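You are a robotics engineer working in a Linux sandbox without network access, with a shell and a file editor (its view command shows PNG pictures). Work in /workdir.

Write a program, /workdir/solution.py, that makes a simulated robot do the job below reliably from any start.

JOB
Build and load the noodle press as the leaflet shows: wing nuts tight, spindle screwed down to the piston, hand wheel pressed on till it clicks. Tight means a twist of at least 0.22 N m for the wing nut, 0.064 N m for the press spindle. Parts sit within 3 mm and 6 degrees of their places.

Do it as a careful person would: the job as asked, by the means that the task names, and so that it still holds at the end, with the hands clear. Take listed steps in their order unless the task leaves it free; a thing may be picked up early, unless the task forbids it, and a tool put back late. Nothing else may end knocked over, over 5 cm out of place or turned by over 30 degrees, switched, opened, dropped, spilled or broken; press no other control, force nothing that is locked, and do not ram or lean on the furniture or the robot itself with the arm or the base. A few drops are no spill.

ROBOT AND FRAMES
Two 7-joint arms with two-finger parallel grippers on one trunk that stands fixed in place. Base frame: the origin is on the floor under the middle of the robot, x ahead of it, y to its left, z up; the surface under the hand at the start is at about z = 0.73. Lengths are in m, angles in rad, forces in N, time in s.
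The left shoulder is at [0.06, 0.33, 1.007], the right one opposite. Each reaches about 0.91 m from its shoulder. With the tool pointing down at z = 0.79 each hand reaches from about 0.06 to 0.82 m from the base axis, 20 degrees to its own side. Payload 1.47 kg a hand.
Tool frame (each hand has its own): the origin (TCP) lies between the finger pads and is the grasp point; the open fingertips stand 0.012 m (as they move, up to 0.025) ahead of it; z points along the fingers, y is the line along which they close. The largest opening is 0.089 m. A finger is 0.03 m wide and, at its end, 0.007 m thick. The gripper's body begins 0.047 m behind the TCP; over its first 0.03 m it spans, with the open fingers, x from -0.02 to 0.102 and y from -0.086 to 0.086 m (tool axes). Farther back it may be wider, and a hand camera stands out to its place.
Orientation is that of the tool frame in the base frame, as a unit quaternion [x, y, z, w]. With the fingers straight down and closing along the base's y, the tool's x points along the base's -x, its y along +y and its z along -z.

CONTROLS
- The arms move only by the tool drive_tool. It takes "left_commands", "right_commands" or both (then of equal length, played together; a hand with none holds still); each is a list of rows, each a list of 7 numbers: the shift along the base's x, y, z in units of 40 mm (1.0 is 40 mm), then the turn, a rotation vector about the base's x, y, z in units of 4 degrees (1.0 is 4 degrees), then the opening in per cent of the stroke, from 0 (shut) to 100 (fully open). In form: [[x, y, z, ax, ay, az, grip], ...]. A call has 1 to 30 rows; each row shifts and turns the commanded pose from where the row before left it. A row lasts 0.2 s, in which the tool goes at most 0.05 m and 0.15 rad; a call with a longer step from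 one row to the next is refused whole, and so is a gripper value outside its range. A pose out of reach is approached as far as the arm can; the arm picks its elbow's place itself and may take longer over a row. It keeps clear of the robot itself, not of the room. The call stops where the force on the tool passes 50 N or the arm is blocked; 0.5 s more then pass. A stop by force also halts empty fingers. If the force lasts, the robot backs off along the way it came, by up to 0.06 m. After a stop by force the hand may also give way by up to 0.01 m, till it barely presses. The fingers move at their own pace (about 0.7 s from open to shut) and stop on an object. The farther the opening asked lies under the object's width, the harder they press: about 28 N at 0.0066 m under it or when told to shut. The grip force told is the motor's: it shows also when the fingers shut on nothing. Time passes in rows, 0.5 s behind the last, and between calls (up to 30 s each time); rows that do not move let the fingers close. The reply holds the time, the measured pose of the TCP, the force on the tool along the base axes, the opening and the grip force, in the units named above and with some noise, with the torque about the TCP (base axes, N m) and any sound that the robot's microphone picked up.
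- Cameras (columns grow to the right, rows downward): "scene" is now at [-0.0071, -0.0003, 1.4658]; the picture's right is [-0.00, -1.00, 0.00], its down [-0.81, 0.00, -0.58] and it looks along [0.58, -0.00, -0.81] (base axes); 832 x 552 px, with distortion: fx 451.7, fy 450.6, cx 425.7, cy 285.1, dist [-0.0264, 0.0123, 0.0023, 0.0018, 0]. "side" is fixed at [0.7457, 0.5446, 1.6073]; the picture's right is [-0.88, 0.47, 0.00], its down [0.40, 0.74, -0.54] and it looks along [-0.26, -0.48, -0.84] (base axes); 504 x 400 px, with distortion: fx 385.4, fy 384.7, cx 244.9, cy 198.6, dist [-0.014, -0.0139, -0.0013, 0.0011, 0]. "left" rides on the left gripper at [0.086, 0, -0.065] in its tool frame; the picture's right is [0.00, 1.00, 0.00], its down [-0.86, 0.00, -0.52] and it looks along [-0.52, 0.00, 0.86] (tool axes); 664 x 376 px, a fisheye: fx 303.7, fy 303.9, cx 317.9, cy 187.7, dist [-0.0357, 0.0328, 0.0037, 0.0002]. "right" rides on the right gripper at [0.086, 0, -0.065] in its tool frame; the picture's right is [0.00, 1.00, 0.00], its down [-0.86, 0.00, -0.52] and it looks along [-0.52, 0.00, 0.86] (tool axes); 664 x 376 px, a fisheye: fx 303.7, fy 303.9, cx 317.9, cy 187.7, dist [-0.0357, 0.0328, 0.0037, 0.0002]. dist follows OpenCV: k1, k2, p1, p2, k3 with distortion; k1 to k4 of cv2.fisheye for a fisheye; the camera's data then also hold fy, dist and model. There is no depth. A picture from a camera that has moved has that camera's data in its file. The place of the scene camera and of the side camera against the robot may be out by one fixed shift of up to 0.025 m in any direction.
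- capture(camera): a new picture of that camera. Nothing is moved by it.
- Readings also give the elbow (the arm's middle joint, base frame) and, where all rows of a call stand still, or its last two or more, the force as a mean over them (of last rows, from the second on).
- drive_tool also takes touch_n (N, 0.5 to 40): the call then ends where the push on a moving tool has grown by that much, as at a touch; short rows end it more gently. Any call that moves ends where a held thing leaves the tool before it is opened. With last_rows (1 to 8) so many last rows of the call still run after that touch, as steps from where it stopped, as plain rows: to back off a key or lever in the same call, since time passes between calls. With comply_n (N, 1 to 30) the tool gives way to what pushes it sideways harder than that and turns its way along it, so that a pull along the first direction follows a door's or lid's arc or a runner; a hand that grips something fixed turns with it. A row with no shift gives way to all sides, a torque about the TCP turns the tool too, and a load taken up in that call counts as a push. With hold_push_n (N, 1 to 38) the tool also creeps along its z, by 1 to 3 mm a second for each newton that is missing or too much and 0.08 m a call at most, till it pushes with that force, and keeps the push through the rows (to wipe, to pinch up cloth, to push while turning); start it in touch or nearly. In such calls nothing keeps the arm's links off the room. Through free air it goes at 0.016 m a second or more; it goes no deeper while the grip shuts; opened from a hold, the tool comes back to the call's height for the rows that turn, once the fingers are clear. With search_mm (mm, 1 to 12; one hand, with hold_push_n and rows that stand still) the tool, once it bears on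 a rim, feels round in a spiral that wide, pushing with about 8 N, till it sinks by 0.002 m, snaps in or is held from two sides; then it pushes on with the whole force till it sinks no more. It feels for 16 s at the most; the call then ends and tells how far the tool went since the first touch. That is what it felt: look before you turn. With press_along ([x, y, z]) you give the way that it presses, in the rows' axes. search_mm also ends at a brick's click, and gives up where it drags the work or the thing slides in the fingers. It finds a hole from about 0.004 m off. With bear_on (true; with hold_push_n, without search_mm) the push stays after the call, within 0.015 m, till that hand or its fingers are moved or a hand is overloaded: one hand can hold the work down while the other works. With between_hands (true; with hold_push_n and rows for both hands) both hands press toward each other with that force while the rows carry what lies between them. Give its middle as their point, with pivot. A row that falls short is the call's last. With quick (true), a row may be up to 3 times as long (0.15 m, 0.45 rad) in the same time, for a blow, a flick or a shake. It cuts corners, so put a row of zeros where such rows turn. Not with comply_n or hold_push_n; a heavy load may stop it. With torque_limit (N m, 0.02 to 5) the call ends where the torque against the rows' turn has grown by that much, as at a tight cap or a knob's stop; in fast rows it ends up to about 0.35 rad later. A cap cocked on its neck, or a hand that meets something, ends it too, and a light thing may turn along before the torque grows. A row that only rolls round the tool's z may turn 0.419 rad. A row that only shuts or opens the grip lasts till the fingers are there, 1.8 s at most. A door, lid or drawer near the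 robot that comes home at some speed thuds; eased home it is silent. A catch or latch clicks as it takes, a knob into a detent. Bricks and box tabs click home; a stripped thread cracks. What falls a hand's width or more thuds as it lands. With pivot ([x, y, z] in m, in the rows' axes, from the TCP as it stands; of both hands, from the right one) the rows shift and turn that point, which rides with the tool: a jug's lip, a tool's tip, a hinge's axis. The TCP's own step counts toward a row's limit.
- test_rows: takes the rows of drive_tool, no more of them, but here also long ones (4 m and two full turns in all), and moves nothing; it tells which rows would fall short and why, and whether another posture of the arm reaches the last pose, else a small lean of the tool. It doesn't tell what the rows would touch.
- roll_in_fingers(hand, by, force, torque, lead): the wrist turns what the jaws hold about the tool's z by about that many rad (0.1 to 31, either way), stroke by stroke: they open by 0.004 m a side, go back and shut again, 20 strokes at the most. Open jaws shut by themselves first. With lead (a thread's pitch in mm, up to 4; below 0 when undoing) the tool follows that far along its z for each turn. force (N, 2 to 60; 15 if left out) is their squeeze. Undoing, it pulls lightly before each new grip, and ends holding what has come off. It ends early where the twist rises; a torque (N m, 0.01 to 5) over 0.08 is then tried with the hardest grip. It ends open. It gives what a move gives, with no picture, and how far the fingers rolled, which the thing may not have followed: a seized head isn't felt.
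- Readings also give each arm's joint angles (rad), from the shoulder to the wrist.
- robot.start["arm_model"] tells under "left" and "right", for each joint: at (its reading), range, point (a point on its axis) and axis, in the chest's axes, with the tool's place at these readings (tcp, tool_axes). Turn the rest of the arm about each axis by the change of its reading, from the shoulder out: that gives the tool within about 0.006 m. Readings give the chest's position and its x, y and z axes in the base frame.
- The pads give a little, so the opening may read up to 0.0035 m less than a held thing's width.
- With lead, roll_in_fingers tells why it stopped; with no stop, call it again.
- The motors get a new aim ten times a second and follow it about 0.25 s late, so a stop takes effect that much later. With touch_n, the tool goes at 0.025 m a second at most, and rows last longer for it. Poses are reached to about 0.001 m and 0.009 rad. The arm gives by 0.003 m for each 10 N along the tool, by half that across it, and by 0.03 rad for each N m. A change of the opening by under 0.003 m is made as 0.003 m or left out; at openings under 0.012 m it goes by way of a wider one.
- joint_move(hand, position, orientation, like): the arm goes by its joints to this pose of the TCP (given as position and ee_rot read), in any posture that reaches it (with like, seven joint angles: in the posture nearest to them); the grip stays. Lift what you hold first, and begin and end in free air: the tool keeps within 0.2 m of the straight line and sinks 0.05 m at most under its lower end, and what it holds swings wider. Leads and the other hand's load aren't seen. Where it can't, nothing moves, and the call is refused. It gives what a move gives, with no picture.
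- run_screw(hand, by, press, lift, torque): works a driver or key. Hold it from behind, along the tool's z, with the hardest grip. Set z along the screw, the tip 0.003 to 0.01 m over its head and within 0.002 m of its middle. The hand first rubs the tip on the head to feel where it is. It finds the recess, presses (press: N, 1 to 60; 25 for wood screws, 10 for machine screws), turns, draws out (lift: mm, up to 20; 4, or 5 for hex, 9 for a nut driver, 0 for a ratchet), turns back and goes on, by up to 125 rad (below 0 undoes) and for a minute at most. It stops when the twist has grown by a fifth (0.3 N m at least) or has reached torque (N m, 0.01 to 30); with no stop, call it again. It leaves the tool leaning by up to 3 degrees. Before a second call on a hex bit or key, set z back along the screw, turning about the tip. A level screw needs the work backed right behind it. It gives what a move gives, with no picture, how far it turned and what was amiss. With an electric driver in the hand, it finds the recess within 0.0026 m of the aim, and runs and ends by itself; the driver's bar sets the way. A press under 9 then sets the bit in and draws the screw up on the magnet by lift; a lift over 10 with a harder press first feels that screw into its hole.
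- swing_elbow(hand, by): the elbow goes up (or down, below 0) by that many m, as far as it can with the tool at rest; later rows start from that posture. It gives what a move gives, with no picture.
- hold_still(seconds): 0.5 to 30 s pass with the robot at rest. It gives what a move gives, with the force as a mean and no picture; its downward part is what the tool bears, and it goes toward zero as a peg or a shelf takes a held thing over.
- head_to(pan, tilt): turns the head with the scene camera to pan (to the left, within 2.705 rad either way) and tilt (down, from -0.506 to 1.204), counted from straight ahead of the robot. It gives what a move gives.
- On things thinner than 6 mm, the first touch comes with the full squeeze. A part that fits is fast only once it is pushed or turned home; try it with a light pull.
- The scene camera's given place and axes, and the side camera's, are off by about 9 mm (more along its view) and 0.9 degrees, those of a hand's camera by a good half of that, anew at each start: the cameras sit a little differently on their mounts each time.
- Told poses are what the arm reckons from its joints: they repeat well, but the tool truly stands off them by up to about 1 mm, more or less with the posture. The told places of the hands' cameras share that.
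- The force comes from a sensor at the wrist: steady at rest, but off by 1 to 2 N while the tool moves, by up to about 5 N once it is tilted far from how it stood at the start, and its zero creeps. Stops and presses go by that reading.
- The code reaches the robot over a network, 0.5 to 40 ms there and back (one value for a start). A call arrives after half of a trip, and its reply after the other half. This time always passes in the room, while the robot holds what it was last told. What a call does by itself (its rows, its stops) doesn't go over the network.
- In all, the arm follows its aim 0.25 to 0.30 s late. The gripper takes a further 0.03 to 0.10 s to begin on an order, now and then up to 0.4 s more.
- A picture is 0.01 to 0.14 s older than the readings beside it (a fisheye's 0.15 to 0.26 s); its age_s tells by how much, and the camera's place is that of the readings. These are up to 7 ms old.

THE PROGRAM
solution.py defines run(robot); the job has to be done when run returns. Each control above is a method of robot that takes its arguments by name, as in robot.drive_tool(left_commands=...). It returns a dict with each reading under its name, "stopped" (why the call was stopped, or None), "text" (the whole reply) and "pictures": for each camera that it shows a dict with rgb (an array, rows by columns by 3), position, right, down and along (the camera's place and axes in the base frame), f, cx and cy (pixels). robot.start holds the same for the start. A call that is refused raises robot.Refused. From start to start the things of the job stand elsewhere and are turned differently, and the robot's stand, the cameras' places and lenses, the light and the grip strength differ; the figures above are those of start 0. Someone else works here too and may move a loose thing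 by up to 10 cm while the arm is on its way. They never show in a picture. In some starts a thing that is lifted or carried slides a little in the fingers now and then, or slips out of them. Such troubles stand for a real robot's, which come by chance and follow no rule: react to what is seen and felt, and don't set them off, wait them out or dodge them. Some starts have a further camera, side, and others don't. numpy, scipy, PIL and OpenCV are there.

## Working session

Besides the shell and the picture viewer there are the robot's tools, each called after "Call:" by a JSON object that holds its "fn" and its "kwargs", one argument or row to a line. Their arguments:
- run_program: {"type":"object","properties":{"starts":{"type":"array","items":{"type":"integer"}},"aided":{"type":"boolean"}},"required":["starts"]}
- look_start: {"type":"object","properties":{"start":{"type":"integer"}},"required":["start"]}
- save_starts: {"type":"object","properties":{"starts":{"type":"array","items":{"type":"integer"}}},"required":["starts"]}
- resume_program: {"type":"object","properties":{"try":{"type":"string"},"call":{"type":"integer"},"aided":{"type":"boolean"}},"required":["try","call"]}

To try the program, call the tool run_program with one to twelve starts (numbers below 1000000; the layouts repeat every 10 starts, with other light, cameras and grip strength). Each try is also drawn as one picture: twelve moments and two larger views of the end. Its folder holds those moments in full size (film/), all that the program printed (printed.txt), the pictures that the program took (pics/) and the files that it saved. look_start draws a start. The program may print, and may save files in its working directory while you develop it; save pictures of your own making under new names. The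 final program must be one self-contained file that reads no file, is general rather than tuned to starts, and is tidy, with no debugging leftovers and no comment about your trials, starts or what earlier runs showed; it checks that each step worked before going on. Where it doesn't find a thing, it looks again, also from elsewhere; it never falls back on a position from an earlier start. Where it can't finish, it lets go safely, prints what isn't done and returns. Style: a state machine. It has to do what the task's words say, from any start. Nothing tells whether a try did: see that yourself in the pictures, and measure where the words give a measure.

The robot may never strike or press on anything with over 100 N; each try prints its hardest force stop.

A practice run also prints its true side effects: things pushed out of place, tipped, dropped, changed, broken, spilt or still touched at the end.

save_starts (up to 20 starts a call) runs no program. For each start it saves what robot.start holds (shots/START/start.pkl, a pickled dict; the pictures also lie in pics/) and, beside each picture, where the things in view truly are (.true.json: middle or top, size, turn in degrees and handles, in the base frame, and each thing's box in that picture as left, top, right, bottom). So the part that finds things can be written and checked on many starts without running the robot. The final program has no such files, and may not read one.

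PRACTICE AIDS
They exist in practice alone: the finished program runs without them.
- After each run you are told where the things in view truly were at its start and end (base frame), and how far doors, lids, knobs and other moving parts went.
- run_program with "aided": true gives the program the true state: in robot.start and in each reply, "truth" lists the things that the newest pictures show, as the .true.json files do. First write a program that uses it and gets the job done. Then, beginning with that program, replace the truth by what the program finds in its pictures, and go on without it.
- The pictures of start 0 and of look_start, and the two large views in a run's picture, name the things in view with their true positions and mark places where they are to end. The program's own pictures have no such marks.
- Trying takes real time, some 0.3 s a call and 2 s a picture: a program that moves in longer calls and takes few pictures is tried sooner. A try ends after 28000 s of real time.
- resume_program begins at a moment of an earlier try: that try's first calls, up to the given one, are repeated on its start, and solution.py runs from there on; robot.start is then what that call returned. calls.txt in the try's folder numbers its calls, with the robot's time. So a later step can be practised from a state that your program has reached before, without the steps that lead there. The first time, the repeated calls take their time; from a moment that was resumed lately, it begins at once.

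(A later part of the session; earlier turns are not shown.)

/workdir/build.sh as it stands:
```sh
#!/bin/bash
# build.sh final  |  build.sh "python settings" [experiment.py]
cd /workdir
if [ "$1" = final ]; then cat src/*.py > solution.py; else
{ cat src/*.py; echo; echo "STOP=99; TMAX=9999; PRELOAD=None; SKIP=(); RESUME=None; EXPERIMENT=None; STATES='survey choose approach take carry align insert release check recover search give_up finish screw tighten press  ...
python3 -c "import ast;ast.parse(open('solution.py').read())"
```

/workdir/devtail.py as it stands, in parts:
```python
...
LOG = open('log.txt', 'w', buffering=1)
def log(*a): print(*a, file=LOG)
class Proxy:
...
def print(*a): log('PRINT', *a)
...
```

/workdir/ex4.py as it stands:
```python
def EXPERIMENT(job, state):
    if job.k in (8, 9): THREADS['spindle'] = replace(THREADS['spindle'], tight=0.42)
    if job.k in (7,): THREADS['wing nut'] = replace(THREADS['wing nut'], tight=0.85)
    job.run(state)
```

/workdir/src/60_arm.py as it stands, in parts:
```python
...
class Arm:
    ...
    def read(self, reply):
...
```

```bash
cd /workdir && cat src/00* src/20* src/70*
```

```text
"""Builds and loads the noodle press as its leaflet shows."""

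import contextlib
import functools
import itertools
from dataclasses import dataclass, field, replace

import cv2
import numpy as np
from scipy.optimize import least_squares
from scipy.spatial import cKDTree
from scipy.spatial.transform import Rotation

# ---------------------------------------------------------------- the parts and the hand

TABLE = 0.730
PLATE = 0.014
RING_TOP = PLATE + 0.004
ROD_X, ROD_Y, ROD_TOP = 0.095, 0.013, 0.176
DIE_X, DIE_Y = 0.0885, -0.0315
EYE = 0.012
RIB = 0.024
SIDES = (-1, 1)


def die(colour):
    return Shape(Tube(colour, 0.026, 0.0213, 0.012, 0.024), Tube(colour, 0.0205, 0.017, 0, 0.0119),
                 Tube(colour, 0.017, 0, 0, 0.004, drawn=False))


def cross_piece(outer, inner, height):
    """The yoke or the bridge: a middle ring with a bar and an eye on either side."""
    bars = [box("steel", (side * (outer - 0.004), side * 0.086), (-0.0105, 0.0105), (0, EYE)) for side in SIDES]
    eyes = [Tube("steel", 0.0147, 0.005, 0, EYE, x=side * ROD_X) for side in SIDES]
    return Shape(Tube("steel", outer, inner, 0, height), *bars, *eyes)


def wing(side):
    corners = [(0.008, 0.001), (0.020, 0.009), (0.021, 0.0215), (0.012, 0.0215), (0.008, 0.010)]
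    return Prism("brass", [(side * x, z) for x, z in corners], -0.002, 0.002)


SHAPES = {
    "base": Shape(Tube("green", 0.0425, 0.0395, PLATE, RING_TOP - 0.001, y=ROD_Y),
                  box("green", (-0.125, 0.125), (-0.065, 0.065), (0, PLATE - 0.002)),
                  box("green", (-0.123, 0.123), (-0.063, 0.063), (0.001, PLATE), drawn=False),
                  *[Tube("green", 0.0252, 0.022, PLATE, RING_TOP, side * DIE_X, DIE_Y) for side in SIDES],
                  *[Tube("chrome", 0.004, 0, PLATE, ROD_TOP, side * ROD_X, ROD_Y) for side in SIDES]),
    "rod": Shape(Tube("chrome", 0.004, 0, PLATE, ROD_TOP)),
    "stand": Shape(Tube("beech", 0.018, 0.0067, 0.012, 0.041, x=0.045),
                   box("beech", (-0.085, 0.085), (-0.035, 0.035), (0, 0.012)),
                   box("beech", (-0.046, -0.034), (-0.028, 0.028), (0.012, RIB))),
    "bowl": Shape(Tube("blue", 0.045, 0.042, 0.026, 0.029), Tube("white", 0.043, 0.040, 0.016, 0.0259, drawn=False),
                  Tube("white", 0.040, 0.037, 0.003, 0.016, drawn=False), Tube("white", 0.037, 0, 0, 0.003, drawn=False)),
    "sieve": Shape(Tube("bamboo", 0.0295, 0.0265, 0, 0.038), Tube("bamboo", 0.0264, 0, 0.001, 0.003, drawn=False)),
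    "short pillar": Shape(Tube("walnut", 0.0123, 0.005, 0, 0.050)),
    "long pillar": Shape(Tube("walnut", 0.0123, 0.005, 0, 0.070)),
    "yoke": cross_piece(0.0293, 0.0217, EYE),
    "bridge": cross_piece(0.016, 0.0065, 0.020),
    "brass die": die("brass"),
    "copper die": die("copper"),
    "black die": die("black"),
    "seal": Shape(Tube("red", 0.020, 0.017, 0, 0.004)),
    "barrel": Shape(Tube("brass", 0.020, 0.0173, 0, 0.050)),
    "dough": Shape(Tube("white", 0.016, 0, 0.003, 0.045), Tube("white", 0.013, 0, 0, 0.048)),
    "piston": Shape(Tube("walnut", 0.0165, 0, 0, 0.024)),
    "wing nut": Shape(Tube("brass", 0.009, 0.0043, 0, 0.010), wing(-1), wing(1)),
    "spindle": Shape(Tube("chrome", 0.014, 0, 0.0521, 0.064), Tube("chrome", 0.005, 0, 0, 0.016),
                     Tube("chrome", 0.006, 0, 0.016, 0.052), Tube("chrome", 0.0048, 0, 0.0641, 0.075)),
    "wheel": Shape(Tube("red", 0.029, 0.022, 0, 0.013), Tube("red", 0.0116, 0.0053, 0, 0.014),
                   Tube("red", 0.0219, 0.0117, 0.001, 0.008, drawn=False)),
    "leaflet": Shape(Prism("white", [(0, 0), (0.165, 0), (0.165, 0.286)], -0.212, 0.212)),
}

# Brightness, red over green and green over blue of each material, as logarithms against the table's: middle and spread.
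TINTS = {
    "table": ((-0.2, 0.01, 0.02), (0.5, 0.05, 0.09)),
    "side table": ((-0.3, -0.40, -0.10), (0.5, 0.10, 0.10)),
    "brass": ((-0.70, 0.15, 0.65), (0.6, 0.12, 0.28)),
    "copper": ((-0.90, 0.52, 0.23), (0.6, 0.18, 0.20)),
    "black": ((-1.20, -0.10, -0.26), (0.6, 0.08, 0.12)),
    "steel": ((-0.25, -0.10, -0.24), (0.6, 0.05, 0.08)),
    "chrome": ((-0.35, -0.08, -0.17), (0.6, 0.05, 0.09)),
    "white": ((0.00, -0.07, -0.17), (0.4, 0.04, 0.06)),
    "blue": ((-0.30, -0.11, -0.33), (0.5, 0.06, 0.12)),
    "walnut": ((-0.65, 0.24, 0.13), (0.5, 0.08, 0.12)),
    "red": ((-0.85, 0.75, -0.08), (0.5, 0.30, 0.18)),
    "bamboo": ((-0.70, 0.08, 0.16), (0.4, 0.05, 0.10)),
    "beech": ((-0.30, 0.14, 0.10), (0.4, 0.07, 0.10)),
    "green": ((-0.90, -0.32, -0.14), (0.5, 0.08, 0.10)),
}


def likeness(tint, colour):
    middle, spread = TINTS[colour]
    return np.exp((tint - np.float32(middle)) ** 2 @ (-0.5 / np.float32(spread) ** 2))


@dataclass(eq=False)
class Thing:
    kind: str
    pose: np.ndarray
    score: float = 0.0
    missing: bool = False

    @property
    def shape(self):
        return SHAPES[self.kind]

    @property
    def middle(self):
        return carry(self.pose, self.shape.middle)

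    @property
    def skin(self):
        return carry(self.pose, self.shape.skin)

    def holds(self, points, margin=0.0):
        return self.shape.holds(carry(np.linalg.inv(self.pose), points), margin)


FULL_OPENING = 0.089
FINGERS = [4, 5, 8, 9]
PAD_SETBACK = 0.0015


def fingertip(opening):
    """How far the fingertips stand ahead of the TCP: the fingers swing on links."""
    return np.sqrt(0.055 ** 2 - (opening / 2 - 0.009) ** 2) - 0.0296


@functools.cache
def hand_shape(opening_mm):
    half, tip = opening_mm / 2000, fingertip(opening_mm / 1000)
    knuckle = np.interp(half, (0, 0.0155, 0.029, 0.0445), (0.055, 0.068, 0.077, 0.087))
    solids = [Prism("dark", [(-0.022, -0.047), (0.022, -0.047), (0.038, -0.14), (0.038, -0.17), (-0.038, -0.17),
                             (-0.038, -0.14)], -0.053, 0.053),
              box("dark", (-0.058, -0.028), (-0.018, 0.018), (-0.135, -0.087)),
              Prism("dark", [(0.076, -0.076), (0.098, -0.063), (0.113, -0.088), (0.091, -0.101)], -0.014, 0.014),
              Prism("dark", [(0.036, -0.116), (0.082, -0.089), (0.088, -0.098), (0.038, -0.129)], -0.006, 0.006)]
    for side in SIDES:
        solids += [box("dark", (-0.015, 0.015), (side * half, side * (half + 0.007)), (tip - 0.008, tip)),
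                   box("dark", (-0.016, 0.016), (side * half, side * (half + 0.013)), (tip - 0.045, tip - 0.008)),
                   box("dark", (-0.015, 0.015), (side * half, side * (half + 0.026)), (tip - 0.066, tip - 0.042)),
                   box("dark", (-0.009, 0.009), (side * (half + 0.02), side * knuckle), (tip - 0.092, tip - 0.056))]
    return Shape(*solids)


@functools.cache
def finger_shape(opening_mm):
    return Shape(*hand_shape(opening_mm).solids[4:])


# ---------------------------------------------------------------- grasps

@dataclass(frozen=True)
class Patch:
    """Where the pads may press on a part: a rectangle across the closing line, in the part's frame turned by the yaw.
    The pads must cover the least height of it. A soft part has an opening of its own to shut to."""
    width: float
    zs: tuple
    xs: tuple = (0.0, 0.0)
    y: float = 0.0
    yaw: float = 0.0
    roll: float = 0.0
    cost: float = 0.0
    least: float = 0.0045
    shut: float = 0.0
    rough: bool = False


@dataclass(frozen=True, eq=False)
class Grasp:
    """The tool's pose in the part's frame. A rough grasp will do to move the part, but not to fit it."""
    pose: np.ndarray
    width: float
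    cost: float
    shut: float = 0.0
    rough: bool = False
    by_wall: bool = False


def bar_patches(nearest):
    return [Patch(0.021, (0.001, EYE), (x - 0.014, x + 0.014), roll=roll, cost=5 * abs(x), least=least, rough=bool(roll))
            for middle in (nearest, 0.063) for x in (-middle, middle) for roll, least in ((0, 0.005), (-11, 0.003), (11, 0.003))]


REVERSIBLE = ("short pillar", "long pillar", "barrel", "dough", "piston", "seal", "yoke")
FITTED_FROM_ABOVE = ("wing nut", "spindle", "wheel")
DIE_PATCHES = [Patch(0.052, (0.0135, 0.024))]
PATCHES = {
    "bowl": [Patch(0.006, (0.014, 0.029), y=side * 0.0405, roll=-side * 12) for side in SIDES],
    "sieve": [Patch(0.059, (0.005, 0.038))],
    "short pillar": [Patch(0.0246, (0.015, 0.050))],
    "long pillar": [Patch(0.0246, (0.030, 0.070))],
    "yoke": bar_patches(0.047),
    "bridge": [*bar_patches(0.034), Patch(0.032, (0.0125, 0.020), yaw=90, least=0.0035, rough=True),
               *[Patch(0.032, (0.002, 0.020), roll=roll, cost=abs(roll) / 25, least=0.008, rough=True) for roll in (-20, 0, 20)]],
    "brass die": DIE_PATCHES,
    "copper die": DIE_PATCHES,
    "black die": DIE_PATCHES,
    "seal": [Patch(0.040, (-0.006, 0.004), yaw=90, least=0.007, shut=0.017, rough=True)],
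    "barrel": [Patch(0.040, (0.015, 0.050))],
    "dough": [Patch(0.032, (0.025, 0.046), shut=0.0272)],
    "piston": [Patch(0.033, (0.004, 0.024))],
    "wing nut": [Patch(0.018, (0.0015, 0.010), least=0.003), *[Patch(0.041, (0.009, 0.021), yaw=yaw, cost=0.5, rough=True) for yaw in (75, 90, 105)]],
    "spindle": [Patch(0.028, (0.052, 0.064)), Patch(0.012, (0.010, 0.048), cost=1.0, rough=True)],
    "wheel": [Patch(0.058, (0.002, 0.013))],
}

# The seal keeps its shape only when taken by its wall, one finger inside it, whose corners then bear on the ring.
WALL_WIDTH = 0.0112
WALL_GRASP = Grasp(pointing((0, 0.020 - WALL_WIDTH / 2, 0.0015 + fingertip(WALL_WIDTH)), 0), WALL_WIDTH, 1.0, by_wall=True)


def covered_height(patch, tips):
    """How much of the patch the pads cover with the fingertips at this pose: its mean height, on the worse side."""
    xs, zs = spaced(*patch.xs, 0.002), spaced(*patch.zs, 0.0005)
    local = carry(np.linalg.inv(tips), grid(patch.y + patch.width / 2 * np.array(SIDES), xs, zs)[:, [1, 0, 2]])
    covered = (np.abs(local[:, 0]) < 0.0145) & (local[:, 2] < -PAD_SETBACK) & (local[:, 2] > -0.03)
    return np.ptp(patch.zs) * covered.reshape(2, -1).mean(1).min()


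@functools.cache
def grasps(kind):
    """All the ways to hold a part, the surest first. The more of a patch the pads cover, the surer the hold."""
    found, itself = [WALL_GRASP] * (kind == "seal"), Obstacles(SHAPES[kind].skin)
    leans = np.arange(-112.5, 113, 7.5) if SHAPES[kind].round else np.arange(-52.5, 53, 7.5)
    for patch in PATCHES[kind]:
        tall = np.ptp(patch.zs) > 0.025
        for lean, aside, height in itertools.product(leans, [0] if tall else [0, -0.007, 0.007, -0.011, 0.011],
                                                     np.arange(*patch.zs, 0.006 if tall else 0.002)):
            deeper = min(0.008, 0.4 * patch.width) * (abs(lean) > 55)
            tips = pointing((np.mean(patch.xs), patch.y, height), 0, lean, patch.roll) @ frame((aside, 0, deeper))
            pose = turn("z", patch.yaw) @ tips @ frame((0, 0, -fingertip(patch.width)))
            covered = covered_height(patch, tips)
            if covered > patch.least and itself.room(pose[None], patch.width + 0.005).min() > 0.0005:
                rough = patch.rough or (kind in FITTED_FROM_ABOVE and (lean, aside) != (0, 0))
                found.append(Grasp(pose, patch.width, patch.cost + 3 * np.exp(-covered / 0.007) + 25 * abs(aside), patch.shut, rough))
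    return sorted(found, key=lambda grasp: grasp.cost)


def alike_poses(kind, pose):
    """The poses in which the part looks the same as in this one."""
    shape, poses = SHAPES[kind], [pose]
    if kind in REVERSIBLE and tilt_of(pose) > 45:
        poses.append(pose @ frame(shape.high[2] * UP) @ turn("x", 180))
    if shape.round and tilt_of(pose) > 5:
        poses = [pose @ turn("z", np.degrees(np.arctan2(pose[2, 1], pose[2, 0]))) for pose in poses]
    return np.array([pose @ turn("z", yaw) for pose in poses for yaw in range(0, 360, 15 if shape.round else 180)])


# ---------------------------------------------------------------- room to move

ROOMY = 0.025
HOVER = 0.07
GROUND = 0.0012
CRUISING_HEIGHT = TABLE + 0.125


class Obstacles:
    """Points on everything that the hand must keep clear of."""

    def __init__(self, points):
        self.points = points

    def around(self, place, radius=0.25):
        return Obstacles(self.points[(np.abs(self.points - place).max(1) < radius) | (self.points[:, 2] > TABLE + 0.15)])

    def sparse(self):
        cells = np.floor(self.points / 0.012).astype(int) @ (1, 1000, 1000000)
        return Obstacles(self.points[np.unique(cells, return_index=True)[1]])

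    def distances(self, shape, poses, most=ROOMY):
        """For each pose of the shape and each of its solids: how far it is at least from the nearest point."""
        local = (self.points - poses[:, None, :3, 3]) @ poses[:, :3, :3]
        close = np.ones(local.shape[:2], bool)
        for axis in range(3):
            close &= (local[..., axis] > shape.low[axis] - most) & (local[..., axis] < shape.high[axis] + most)
        least, local, counts = np.full((len(poses), len(shape.solids)), most), local[close], close.sum(1)
        if len(local):
            distances = np.column_stack([solid.distance(local) for solid in shape.solids])
            least[counts > 0] = np.minimum.reduceat(distances, (np.cumsum(counts) - counts)[counts > 0]).clip(max=most)
        return least

    def room(self, tools, opening, most=ROOMY):
        """For each tool pose: the room around the fingers, and that around the rest of the hand."""
        distances = self.distances(hand_shape(round(1000 * opening)), tools, most)
        return np.column_stack([distances[:, FINGERS].min(1), np.delete(distances, FINGERS, 1).min(1)])

    def passable(self, tools, opening):
        """A quick test that rules out the tool poses in which the hand is plainly in the way."""
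        rooms = np.minimum(self.sparse.room(tools, opening, 0.005), ground_room(tools, opening) - (GROUND, 0.004))
        return (rooms > (0, 0.004)).all(1)

    def forearm_room(self, arm, tool):
        wrist, tall = arm.wrist(tool), self.sparse.points[self.sparse.points[:, 2] > TABLE + 0.06]
        joints = np.array([carry(tool, (0, 0, -0.2)), carry(tool, (0, 0, -0.26)),
                           *(wrist + share * (arm.shoulder - wrist) for share in (0, 0.1, 0.2, 0.3, 0.4))])
        return min(np.sqrt(((tall[:, None] - joints) ** 2).sum(2).min(initial=1)), joints[:, 2].min() - TABLE) - 0.06


def ground_room(tools, opening):
    """For each tool pose: how high the fingers and the rest of the hand stand over the table."""
    vertices = [solid.vertices for solid in hand_shape(round(1000 * opening)).solids]
    lowest = np.column_stack([(tools[:, 2, :3] @ corners.T).min(1) for corners in vertices]) + tools[:, 2, 3:] - TABLE
    return np.column_stack([lowest[:, FINGERS].min(1), np.delete(lowest, FINGERS, 1).min(1)])


def tightness(fingers, body):
    """The cost of so little room around the hand."""
    if fingers < 0.001 or body < 0.004:
        return np.inf
    return 0.6 * max(1 - fingers / 0.005, 0) ** 2 + 2.5 * max(1 - body / 0.02, 0) ** 2


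def strain(arm, tools):
    """The cost of these tool poses for the arm."""
    postures, stretch = arm.posture(tools), arm.stretch(tools)
    swing, roll = np.degrees(np.linalg.norm(postures[:, 3:6], axis=1)), np.abs(postures[:, 6])
    outward = ((tools[:, :3, 3] - arm.shoulder) * tools[:, :3, 2])[:, :2].sum(1)
    across = np.maximum(-arm.side * tools[:, 1, 3], 0)
    cost = (across + 0.4 * (swing / 45) ** 2 + 1.5 * np.maximum(1 - (ARM_SPAN - stretch) / 0.03, 0) ** 2
            + 0.2 * (roll / WRIST_RANGE) ** 4 + 2 * np.maximum(-outward, 0) + 2 * np.maximum(0.35 - stretch, 0))
    return np.where((stretch < ARM_SPAN) & (stretch > 0.22) & (roll < WRIST_RANGE) & (swing < 80), cost, np.inf)


@dataclass
class Stance:
    """How the hand takes or leaves a part: the part's pose, how wide the fingers stand and how far the part is let fall."""
    cost: float
    part: np.ndarray = None
    opening: float = 0.0
    drop: float = 0.0


@dataclass
class Plan:
    arm: Arm
    thing: Thing
    grasp: Grasp
    take: Stance
    leave: Stance
    seat: "Seat"

    @property
    def cost(self):
        return self.grasp.cost + self.take.cost + self.leave.cost


@dataclass
class Seat:
    """Where a part is to go: the poses it may have there, the height at which it first meets what receives it,
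    and how far it may be let slide down the rest of the way. From a seat that is not final it is taken again."""
    poses: np.ndarray
    mouth: float
    slide: float = 0.0
    final: bool = True
    on_press: bool = True


def backed_off(tool, distance):
    return tool @ frame((0, 0, -distance))


class Planner:
    """Chooses the arm and the grasp with which one thing is taken from where it is and left at a seat."""

    def __init__(self, thing, others, clutter):
        self.thing = thing
        self.others = Obstacles(np.vstack([other.skin for other in others]))
        self.near = self.others.around(thing.middle)
        self.itself = Obstacles(thing.skin)
        self.clutter = Obstacles(clutter).around(thing.middle)
        self.poses = alike_poses(thing.kind, thing.pose)
        for stand in others:
            if (thing.kind, stand.kind) == ("seal", "stand") and tilt_of(thing.pose) < 5 and thing.middle[2] > TABLE + RIB:
                # Shut across its rib, the fingers would pull the seal off balance.
                self.poses = np.array([standing(*thing.pose[:3, 3], yaw_of(stand.pose) + yaw) for yaw in (0, 180)])
        self.taking = functools.cache(self.taking)

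    def cost_to_take(self, arm, tool, width, opening):
        way = np.array([backed_off(tool, distance) for distance in (0, 0.02, 0.045, HOVER)])
        fingers, body = np.vstack([self.near.room(way, opening), self.near.room(way[:1], width),
                                   self.itself.room(way, opening) + (0.001, 0.008)]).min(0)
        unknown = self.clutter.room(way[:1], opening).min()
        return tightness(fingers, min(body, self.near.forearm_room(arm, tool))) + 2 * np.clip(1 - unknown / 0.008, 0, 1)

    def taking(self, arm, grasp):
        tools = self.poses @ grasp.pose
        costs, best = strain(arm, tools), Stance(np.inf)
        order = np.argsort(costs)[:np.isfinite(costs).sum()]
        for k in order[self.near.passable(tools[order], grasp.width)]:
            for spare in (0.022, 0.012):
                cost, opening = costs[k] + 30 * (0.022 - spare), min(grasp.width + spare, FULL_OPENING)
                if cost < best.cost - 0.05:
                    cost += self.cost_to_take(arm, tools[k], grasp.width, opening)
                    best = min(best, Stance(cost, self.poses[k], opening), key=lambda stance: stance.cost)
        return best

    @staticmethod
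    def cost_to_leave(near, arm, tool, width, opening, rise):
        down = np.array([shifted(tool, height * UP) for height in spaced(0, rise, 0.025)])
        away = np.array([backed_off(tool, distance) for distance in (0, 0.02, 0.05)])
        fingers, body = np.vstack([near.room(down, width), near.room(away, opening)]).min(0)
        return tightness(fingers, min(body, near.forearm_room(arm, tool)))

    def leaving(self, arm, grasp, seat, near, budget):
        tools, best = seat.poses @ grasp.pose, Stance(budget)
        rise = seat.mouth - seat.poses[0, 2, 3] + 0.03
        costs = np.maximum(strain(arm, tools), strain(arm, frame(rise * UP) @ tools))
        opening = min(grasp.width + 0.009, FULL_OPENING)
        drops = np.array([drop for drop in DROPS if drop <= seat.slide])
        order = np.argsort(costs)[:(costs < budget).sum()]
        for k in order[near.passable(frame(drops[-1] * UP) @ tools[order], grasp.width)][:8]:
            raised = np.array([shifted(tools[k], drop * UP) for drop in drops])
            clear = near.passable(raised, grasp.width) if costs[k] < best.cost - 0.05 else []
            for drop, tool in list(zip(drops[clear], raised[clear]))[:3]:
                cost = costs[k] + 30 * drop
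                if cost < best.cost - 0.05:
                    cost += self.cost_to_leave(near, arm, tool, grasp.width, opening, rise - drop)
                    best = min(best, Stance(cost, seat.poses[k], opening, drop), key=lambda stance: stance.cost)
        return best

    def plan(self, arms, seat, shunned=(), limit=7.0):
        """The cheapest plan under the limit, or None. Shunned are the pairs of an arm and a grasp that have failed."""
        near, best = self.others.around(seat.poses[0, :3, 3] + 0.05 * UP), None
        usable = [grasp for grasp in grasps(self.thing.kind) if not (grasp.rough and seat.final)]
        held = np.array([grasp.pose for grasp in usable])
        options = []
        for arm in arms:
            taking, leaving = (strain(arm, (poses @ held[:, None]).reshape(-1, 4, 4)).reshape(len(held), -1).min(1)
                               for poses in (self.poses, seat.poses))
            options += [(grasp.cost + a + b, b, arm, grasp) for grasp, a, b in zip(usable, taking, leaving)]
        for least, leaving, arm, grasp in sorted(options, key=lambda option: option[0]):
            if least >= limit:
                break
            take = self.taking(arm, grasp)
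            if grasp.cost + take.cost + leaving >= limit or (arm, grasp) in shunned:
                continue
            leave = self.leaving(arm, grasp, seat, near, limit - grasp.cost - take.cost)
            if leave.part is not None:
                best = Plan(arm, self.thing, grasp, take, leave, seat)
                limit = 0.9 * best.cost - 0.1
        return best


DROPS = (0.0, 0.003, 0.006, 0.010, 0.014, 0.018, 0.022, 0.026, 0.030, 0.035, 0.040, 0.050, 0.060)


def route(arm, start, goal, obstacles, opening, load=None):
    """The lowest way from one tool pose to another that leaves room around the hand and its load (shape, pose in hand)."""
    def room(tools):
        tools = np.array(tools)
        carried = obstacles.sparse.distances(load[0], tools @ load[1]).min() if load else ROOMY
        return min(obstacles.sparse.room(tools, opening).min(), ground_room(tools, opening).min(), carried,
                   *(obstacles.forearm_room(arm, tool) for tool in tools))

    wanted, best = min(0.022, room([start, goal]) - 0.002), (-np.inf, None)
    lowest = 0.0 if gap(start, goal) < 0.05 else CRUISING_HEIGHT
    for height in [lowest, *np.arange(CRUISING_HEIGHT + 0.035, 1.1, 0.035)]:
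        ends = [arm.drawn_in(shifted(pose, (height - pose[2, 3]) * UP)) if height > pose[2, 3] else pose for pose in (start, goal)]
        poses = line(start, ends[0], 0.03) + ends[:1] + arm.sweep(*ends) + ends[1:] + line(ends[1], goal, 0.03)
        least = room([pose for a, b in zip([start, *poses], poses) for pose in line(a, b, 0.02, 0.1)])
        if least >= wanted:
            return poses
        best = max(best, (least, poses), key=lambda option: option[0])
    if best[0] < min(wanted, 0.006):
        raise Trouble("there is no free way for the hand")
    return best[1]
```

```bash
cd /workdir && python3 - <<'E'
s=open('devtail.py').read()
s=s.replace("def log(*a): print(*a, file=LOG)","def log(*a): LOG.write(' '.join(map(str, a)) + '\\n')")
open('devtail.py','w').write(s)
E
./build.sh "PRELOAD=True; STOP=1" && cat lg.py st.py && cat shots/0/pics/000_scene.true.json | head -c 900
```

```text
# lg.py RUN STEP [from] [count]: compact log of one step
import sys,re
L=open(f'runs/{sys.argv[1]}/log.txt').read().split('\n'); on=False; out=[]
for l in L:
    m=re.match(r'\w+ \[(\d+)\]',l)
    if m: on=m[1]==sys.argv[2]
    if on and 'capture' not in l:
        l=re.sub(r'stopped in row (\d+) \(\w+ hand\): the force on the tool.*',r'TOUCH\1',l); l=re.sub(r'\w+ hand out of reach, approached as far as the arm can: row \d+','SHORT',l)
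        l=l.replace("{'touch_n': ",'{').replace(', ',' ').replace('0.','.').replace('  ',' ')
        out.append(l[:230])
a=sys.argv[3] if len(sys.argv)>3 else ''
k=next((i for i,l in enumerate(out) if l.startswith(a)),0) if not a.isdigit() else int(a)
print('\n'.join(out[k:k+int(sys.argv[4]) if len(sys.argv)>4 else None]))
# st.py RUN : per-kind table of insert results
import sys,glob,re,collections
R=collections.defaultdict(list)
for f in sorted(glob.glob(f'runs/{sys.argv[1]}_start*/log.txt'),key=lambda f:int(re.search(r'start(\d+)',f)[1])):
    s=re.search(r'start(\d+)',f)[1]; L=open(f).read().split('\n'); 
    for k,l in enumerate(L):
        m=re.match(r'    height (.*?) (-?[\d.]+) drop ([\d.]+) off \[(.*)\] calls (\d+)',l)
        if m:
            chk=next((re.search(r' (\d\.\d\d) d',b)[1] for a,b in zip(L[k:k+400],L[k+1:]) if a.startswith('check') and ' d [' in b),'-')
            R[m[1]].append(f"{s}:{float(m[2]):.0f}/{float(m[3]):.0f} c{m[5]} {chk[1:]}")
for k,v in R.items(): print(k,'|',' | '.join(v))
{"time_s": 0.0, "things": [{"name": "noodle press base", "centre": [0.456, 0.031, 0.818], "size": [0.25, 0.13, 0.176], "yaw": 1.0, "tilt": 0, "foot_top_z": [0.73, 0.906], "box": [382, 206, 456, 368]}, {"name": "noodle bowl", "centre": [0.58, 0.177, 0.744], "size": [0.09, 0.088, 0.029], "yaw": -83.0, "tilt": 0, "foot_top_z": [0.73, 0.759], "box": [323, 233, 368, 274]}, {"name": "bamboo sieve", "centre": [0.555, 0.314, 0.749], "size": [0.059, 0.059, 0.038], "yaw": -61.0, "tilt": 0, "foot_top_z": [0.73, 0.768], "box": [260, 248, 294, 282]}, {"name": "short pillar", "centre": [0.665, 0.088, 0.755], "size": [0.025, 0.024, 0.05], "yaw": -99.0, "tilt": 0, "foot_top_z": [0.73, 0.78], "box": [384, 208, 398, 233]}, {"name": "long pillar", "centre": [0.428, 0.248, 0.765], "size":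 [0.025, 0.024, 0.07], "yaw": -55.0, "tilt": 0, "foot_top_z": [0.73, 0.8], "box": [287, 297, 310, 328]}, {"name": "short 
```

Call:
{"fn": "run_program", "kwargs": {
  "starts": [0],
  "aided": true
}}

```text
start 0: the program ran to its end; ended at 92 s after 44 calls; force stops 0; side effects: none; picture: runs/015_start0/film.png
truly, at the start (base frame, m): noodle press base middle [0.456, 0.031, 0.818], turned 1.0 degrees; noodle bowl middle [0.58, 0.177, 0.744], turned -83.0 degrees; bamboo sieve middle [0.555, 0.314, 0.749], turned -61.0 degrees; short pillar middle [0.665, 0.088, 0.755], turned -99.0 degrees; long pillar middle [0.428, 0.248, 0.765], turned -55.0 degrees; short pillar middle [0.765, 0.251, 0.755], turned 142.0 degrees; long pillar middle [0.374, 0.172, 0.765], turned 70.0 degrees; ring yoke middle [0.69, -0.053, 0.736], turned -90.0 degrees; press bridge middle [0.768, -0.02, 0.74], turned -90.0 degrees; brass die middle [0.414, -0.338, 0.742], turned 101.0 degrees; copper die middle [0.55, -0.33, 0.742], turned 149.0 degrees; black die middle [0.597, -0.16, 0.742], turned 90.0 degrees; red seal middle [0.717, -0.232, 0.756], turned -87.0 degrees; brass barrel middle [0.637, 0.324, 0.755], turned 178.0 degrees; rice dough middle [0.904, 0.259, 0.754], turned -66.0 degrees; wooden piston middle [0.728, 0.381, 0.742], turned 96.0 degrees
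truly, at the end (base frame, m): noodle press base middle [0.456, 0.031, 0.818], turned 1.0 degrees; noodle bowl middle [0.458, 0.044, 0.758], turned -90.0 degrees; bamboo sieve middle [0.555, 0.314, 0.749], turned -61.0 degrees; short pillar middle [0.665, 0.088, 0.755], turned -99.0 degrees; long pillar middle [0.428, 0.248, 0.765], turned -55.0 degrees; short pillar middle [0.765, 0.251, 0.755], turned 142.0 degrees; long pillar middle [0.374, 0.172, 0.765], turned 70.0 degrees; ring yoke middle [0.69, -0.053, 0.736], turned -90.0 degrees; press bridge middle [0.768, -0.02, 0.74], turned -90.0 degrees; brass die middle [0.414, -0.338, 0.742], turned 101.0 degrees; copper die middle [0.55, -0.33, 0.742], turned 149.0 degrees; black die middle [0.597, -0.16, 0.742], turned 90.0 degrees; red seal middle [0.717, -0.232, 0.756], turned -87.0 degrees; brass barrel middle [0.637, 0.324, 0.755], turned 178.0 degrees; rice dough middle [0.904, 0.259, 0.754], turned -66.0 degrees; wooden piston middle [0.728, 0.381, 0.742], turned 96.0 degrees
done 1 t 92.2 cpu 4 MB 158
```

```bash
cd /workdir && cut -c1-220 runs/015_start0/log.txt | head -90
```

```text
/workdir/runs/015_start0
choose [0] bowl #0
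  PLAN bowl F left cost 0.8 (0.7 0.0 0.1) w 0.006 lean -0/12 tip [  0. -40.  16.] drop 0.0 | sw12 r-19 s0.427 | sw12 r17 s0.433 cpu 0.9
approach [0] bowl #0
  #1 t8  r n30  [0.308, -0.4811, 1.0972] F [0.1, 0.0, -0.1] T [0.0, 0.03, 0.0] w 0.0889 0.0 q [  7 -41 -24 -16   3] 
  #2 t10  r n7  [0.3002, -0.5, 1.1007] F [0.06, -0.24, -0.01] T [0.0, 0.04, -0.01] w 0.0889 0.0 q [  3 -40 -25 -16  13] 
  #3 t11 joint_move r n0 {'hand': 'right', 'position': [0.30007, -0.5, 1.1002450000000001], 'like': [-0.6159553712886086, -0.703, 0.0, 2.192, 0.0, 1.606, -0.09292390908639803], 'orientation': [0.9659991440000766, -0.2585
  #4 t18  l n29  [0.5376, 0.1359, 0.839] F [-0.32, 0.42, -0.64] T [-0.05, -0.1, -0.03] w 0.0277 0.1 q [ 33  16  -8 -14  -9] 
  #5 capture
    fit bowl 0.77 d [-0.59 -0.35  0.  ] rot [0. 0. 0.] at [0.5796, 0.1781, 0.73]
take [0] bowl #5
  #6 t20  l n5  [0.5397, 0.1388, 0.8146] F [-0.35, 0.55, -0.02] T [-0.09, -0.04, -0.02] w 0.0277 0.0 q [ 32  19  -8 -14  -9] 
  #7 t22  l n11 {'touch_n': 3.5} [0.5469, 0.1462, 0.7707] F [-0.1, 0.6, -0.5] T [-0.07, -0.02, -0.02] w 0.0277 0.0 q [ 32  25  -8 -15  -8] 
  #8 t24  l n4  [0.5468, 0.146, 0.7708] F [-0.05, 0.35, -0.38] T [-0.03, -0.02, -0.01] w 0.0277 0.1 q [ 32  25  -8 -15  -8] 
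  #9 capture
    truth-belief [-86.6  44.9  -0.5]
    fit bowl 0.04 d [2.11 3.74 0.  ] rot [0. 0. 0.] at [0.5817, 0.1818, 0.73]
    fit bowl 0.32 d [-0.    0.02  0.  ] rot [0. 0. 0.] at [0.5796, 0.1781, 0.73]
  #10 t25  l n3  [0.5468, 0.146, 0.7708] F [-0.06, 0.35, -0.41] T [-0.03, -0.02, -0.01] w 0.0 22.5 q [ 32  25  -8 -15  -8] 
  TROUBLE the fingers did not shut on the part
PRINT bowl: the fingers did not shut on the part
recover [0] bowl #10
  #11 t27  l n3  [0.5468, 0.146, 0.7708] F [-0.04, 0.35, -0.41] T [-0.04, -0.02, -0.01] w 0.0281 0.1 q [ 32  25  -8 -15  -8] 
  #12 t29  l n10  [0.5394, 0.1383, 0.8196] F [-0.27, 0.55, -0.1] T [-0.09, -0.02, -0.03] w 0.0281 0.0 q [ 32  18  -8 -15  -8] 
search [0] bowl #12
  #13 t35  l n24  [0.5412, 0.1469, 0.9799] F [-0.24, 0.24, -0.15] T [-0.02, -0.03, 0.0] w 0.0889 0.0 q [  18    8    3    0 -120] 
  #14 capture
  #15 t38  l n14  [0.5787, 0.1279, 0.98] F [-0.16, 0.16, -0.11] T [-0.03, -0.01, -0.01] w 0.0889 0.1 q [ 25  17  -5   1 -71] 
  #16 capture
  #17 t42  l n14  [0.6172, 0.1443, 0.9799] F [0.08, -0.01, -0.05] T [0.0, 0.02, 0.0] w 0.0889 0.1 q [ 27  23 -11   4 -26] 
  #18 capture
  #19 t45  l n14  [0.6288, 0.1854, 0.98] F [-0.08, 0.24, -0.11] T [0.0, 0.0, -0.01] w 0.0889 0.1 q [ 28  24 -18   8  18] 
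  #20 capture
  #21 t48  l n14  [0.6064, 0.2201, 0.9801] F [-0.09, 0.0, -0.23] T [0.02, 0.01, -0.01] w 0.0889 0.1 q [ 35  18 -28   9  64] 
  #22 capture
  #23 t52  l n15  [0.5642, 0.2247, 0.9797] F [0.21, 0.25, 0.05] T [-0.03, 0.05, -0.01] w 0.0889 0.1 q [ 42  10 -33   6 116] 
  #24 capture
    fit bowl 0.00 d [-2.99 -1.31  0.  ] rot [0. 0. 0.] at [0.5766, 0.1768, 0.73]
    fit bowl 0.01 d [-11.06  -0.71   1.85] rot [-1.57 -2.86 -0.05] at [0.5685, 0.1774, 0.7318]
  found [('bowl', '', [0.493, 0.224, 0.744], 0)] cpu 1.5
choose [0] bowl #24
  PLAN bowl F left cost 0.8 (0.7 0.0 0.1) w 0.006 lean -0/12 tip [  0. -40.  16.] drop 0.0 | sw12 r-4 s0.353 | sw12 r18 s0.434 cpu 0.0
approach [0] bowl #24
  #25 t60  l n29  [0.4625, 0.1729, 0.8382] F [-0.09, 0.31, -0.11] T [-0.03, -0.03, -0.02] w 0.0277 0.0 q [ 44   4 -19 -17   9] 
  #26 capture
    fit bowl 0.76 d [-0.44 -0.25  0.  ] rot [0. 0. 0.] at [0.4924, 0.2235, 0.73]
take [0] bowl #26
  #27 t62  l n5  [0.4651, 0.1763, 0.8142] F [-0.17, 0.24, 0.04] T [-0.03, -0.03, -0.01] w 0.0277 0.0 q [ 44   8 -19 -17   9] 
  #28 t64  l n10 {'touch_n': 3.5} [0.4689, 0.1842, 0.7698] F [-0.3, 0.4, -0.2] T [-0.04, -0.04, -0.02] w 0.0277 0.0 q [ 47  15 -23 -13   6] 
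  #29 t66  l n4  [0.4691, 0.1842, 0.7699] F [-0.26, 0.38, -0.27] T [-0.06, -0.03, -0.01] w 0.0277 0.0 q [ 47  15 -23 -13   6] 
  #30 capture
    truth-belief [ 0.6 -0.5 -0.5]
    fit bowl 0.68 d [-0.15 -0.05  0.  ] rot [0. 0. 0.] at [0.4923, 0.2234, 0.73]
  #31 t68  l n3  [0.4692, 0.1842, 0.77] F [0.03, 0.51, 0.18] T [0.02, -0.08, -0.04] w 0.0062 27.8 q [ 47  15 -23 -14   6] 
  #32 capture
    truth-belief [ 0.6 -2.6 -0.5]
    inhand bowl 0.0015 0.66 d [-0.2   1.82  0.44] rot [ 0.   -0.38  0.  ]
carry [0] bowl #32
  #33 t70  l n8  [0.4689, 0.1843, 0.805] F [-0.25, 0.58, -0.94] T [-0.12, -0.02, -0.03] w 0.0062 27.9 q [ 47  10 -23 -15   6] 
  #34 t73  l n13  [0.408, 0.0218, 0.8335] F [-0.05, 0.46, -1.43] T [-0.11, 0.0, -0.02] w 0.0062 27.9 q [ 57  13 -11 -13  25] 
  #35 capture
    truth-belief [ 1.3 -0.9 -0.6]
  #36 t76  l n11  [0.4343, 0.0062, 0.8177] F [-0.27, 0.4, -1.23] T [-0.12, -0.02, -0.02] w 0.0062 27.4 q [ 58  19 -13 -10  23] 
  #37 capture
    truth-belief [ 1.  -1.5 -1. ]
align [0] bowl #37
    inhand bowl 0.0015 0.66 d [ 0.08 -0.11  1.02] rot [-0.    0.15  0.  ]
    inhand bowl 0.008 0.66 d [ 0.08 -0.11  1.02] rot [-0.    0.15  0.  ]
    fit base 0.50 d [0.43 0.91 0.  ] rot [0.   0.   0.09] at [0.4568, 0.0323, 0.73]
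insert [0] bowl #37
  #38 t77  l n5  [0.4354, 0.0069, 0.7927] F [-0.24, 0.59, -1.33] T [-0.12, -0.01, -0.02] w 0.0062 28.0 q [ 57  23 -13 -10  23] 
  #39 t80  l n13 {'touch_n': 3.5} [0.4353, 0.0067, 0.7843] F [-0.9, 0.2, -0.5] T [-0.04, -0.05, -0.01] w 0.0062 26.8 q [ 57  23 -13 -10  24] stopped in row 12 (left hand): the force on the tool changed by as muc
    height bowl 0.2 drop 0.0 off [ 0.48 -0.1 ] calls 2 offset [0.47 0.22 0.34]
release [0] bowl #39
  #40 t82  l n3  [0.4353, 0.0068, 0.7843] F [-0.42, 0.44, 0.07] T [-0.08, -0.05, -0.02] w 0.0148 0.2 q [ 57  23 -13 -10  24] 
  #41 t84  l n10  [0.4293, -0.0022, 0.8338] F [-0.11, 0.48, -0.21] T [-0.06, -0.01, -0.02] w 0.0148 0.1 q [ 58  18 -12 -10  24] 
check [0] bowl #41
  #42 capture
    truth-belief [ 1.  -1.1 -0.5]
    fit bowl 0.70 d [ 0.08 -0.97  0.  ] rot [0. 0. 0.] at [0.4571, 0.0441, 0.744]
choose [0] bowl #42
finish [1] copper die #42
  #43 t90  l n26  [0.2999, 0.5003, 1.1002] F [-0.14, 0.41, 0.07] T [-0.04, 0.0, 0.0] w 0.0148 0.1 q [ 22 -48 -35 -25  24] 
  #44 t92 joint_move l n0 {'hand': 'left', 'position': [0.299965, 0.500105, 1.10007], 'like': [-0.6186546755326439, -0.833, 0.0, 2.175, 0.0, 1.691, -0.09562321067468815], 'orientation': [0.9659981967237571, 0.25854477536
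```

```bash
cd /workdir && ./build.sh "PRELOAD=True; TMAX=1900" ex4.py
```

```text
(no output)
```

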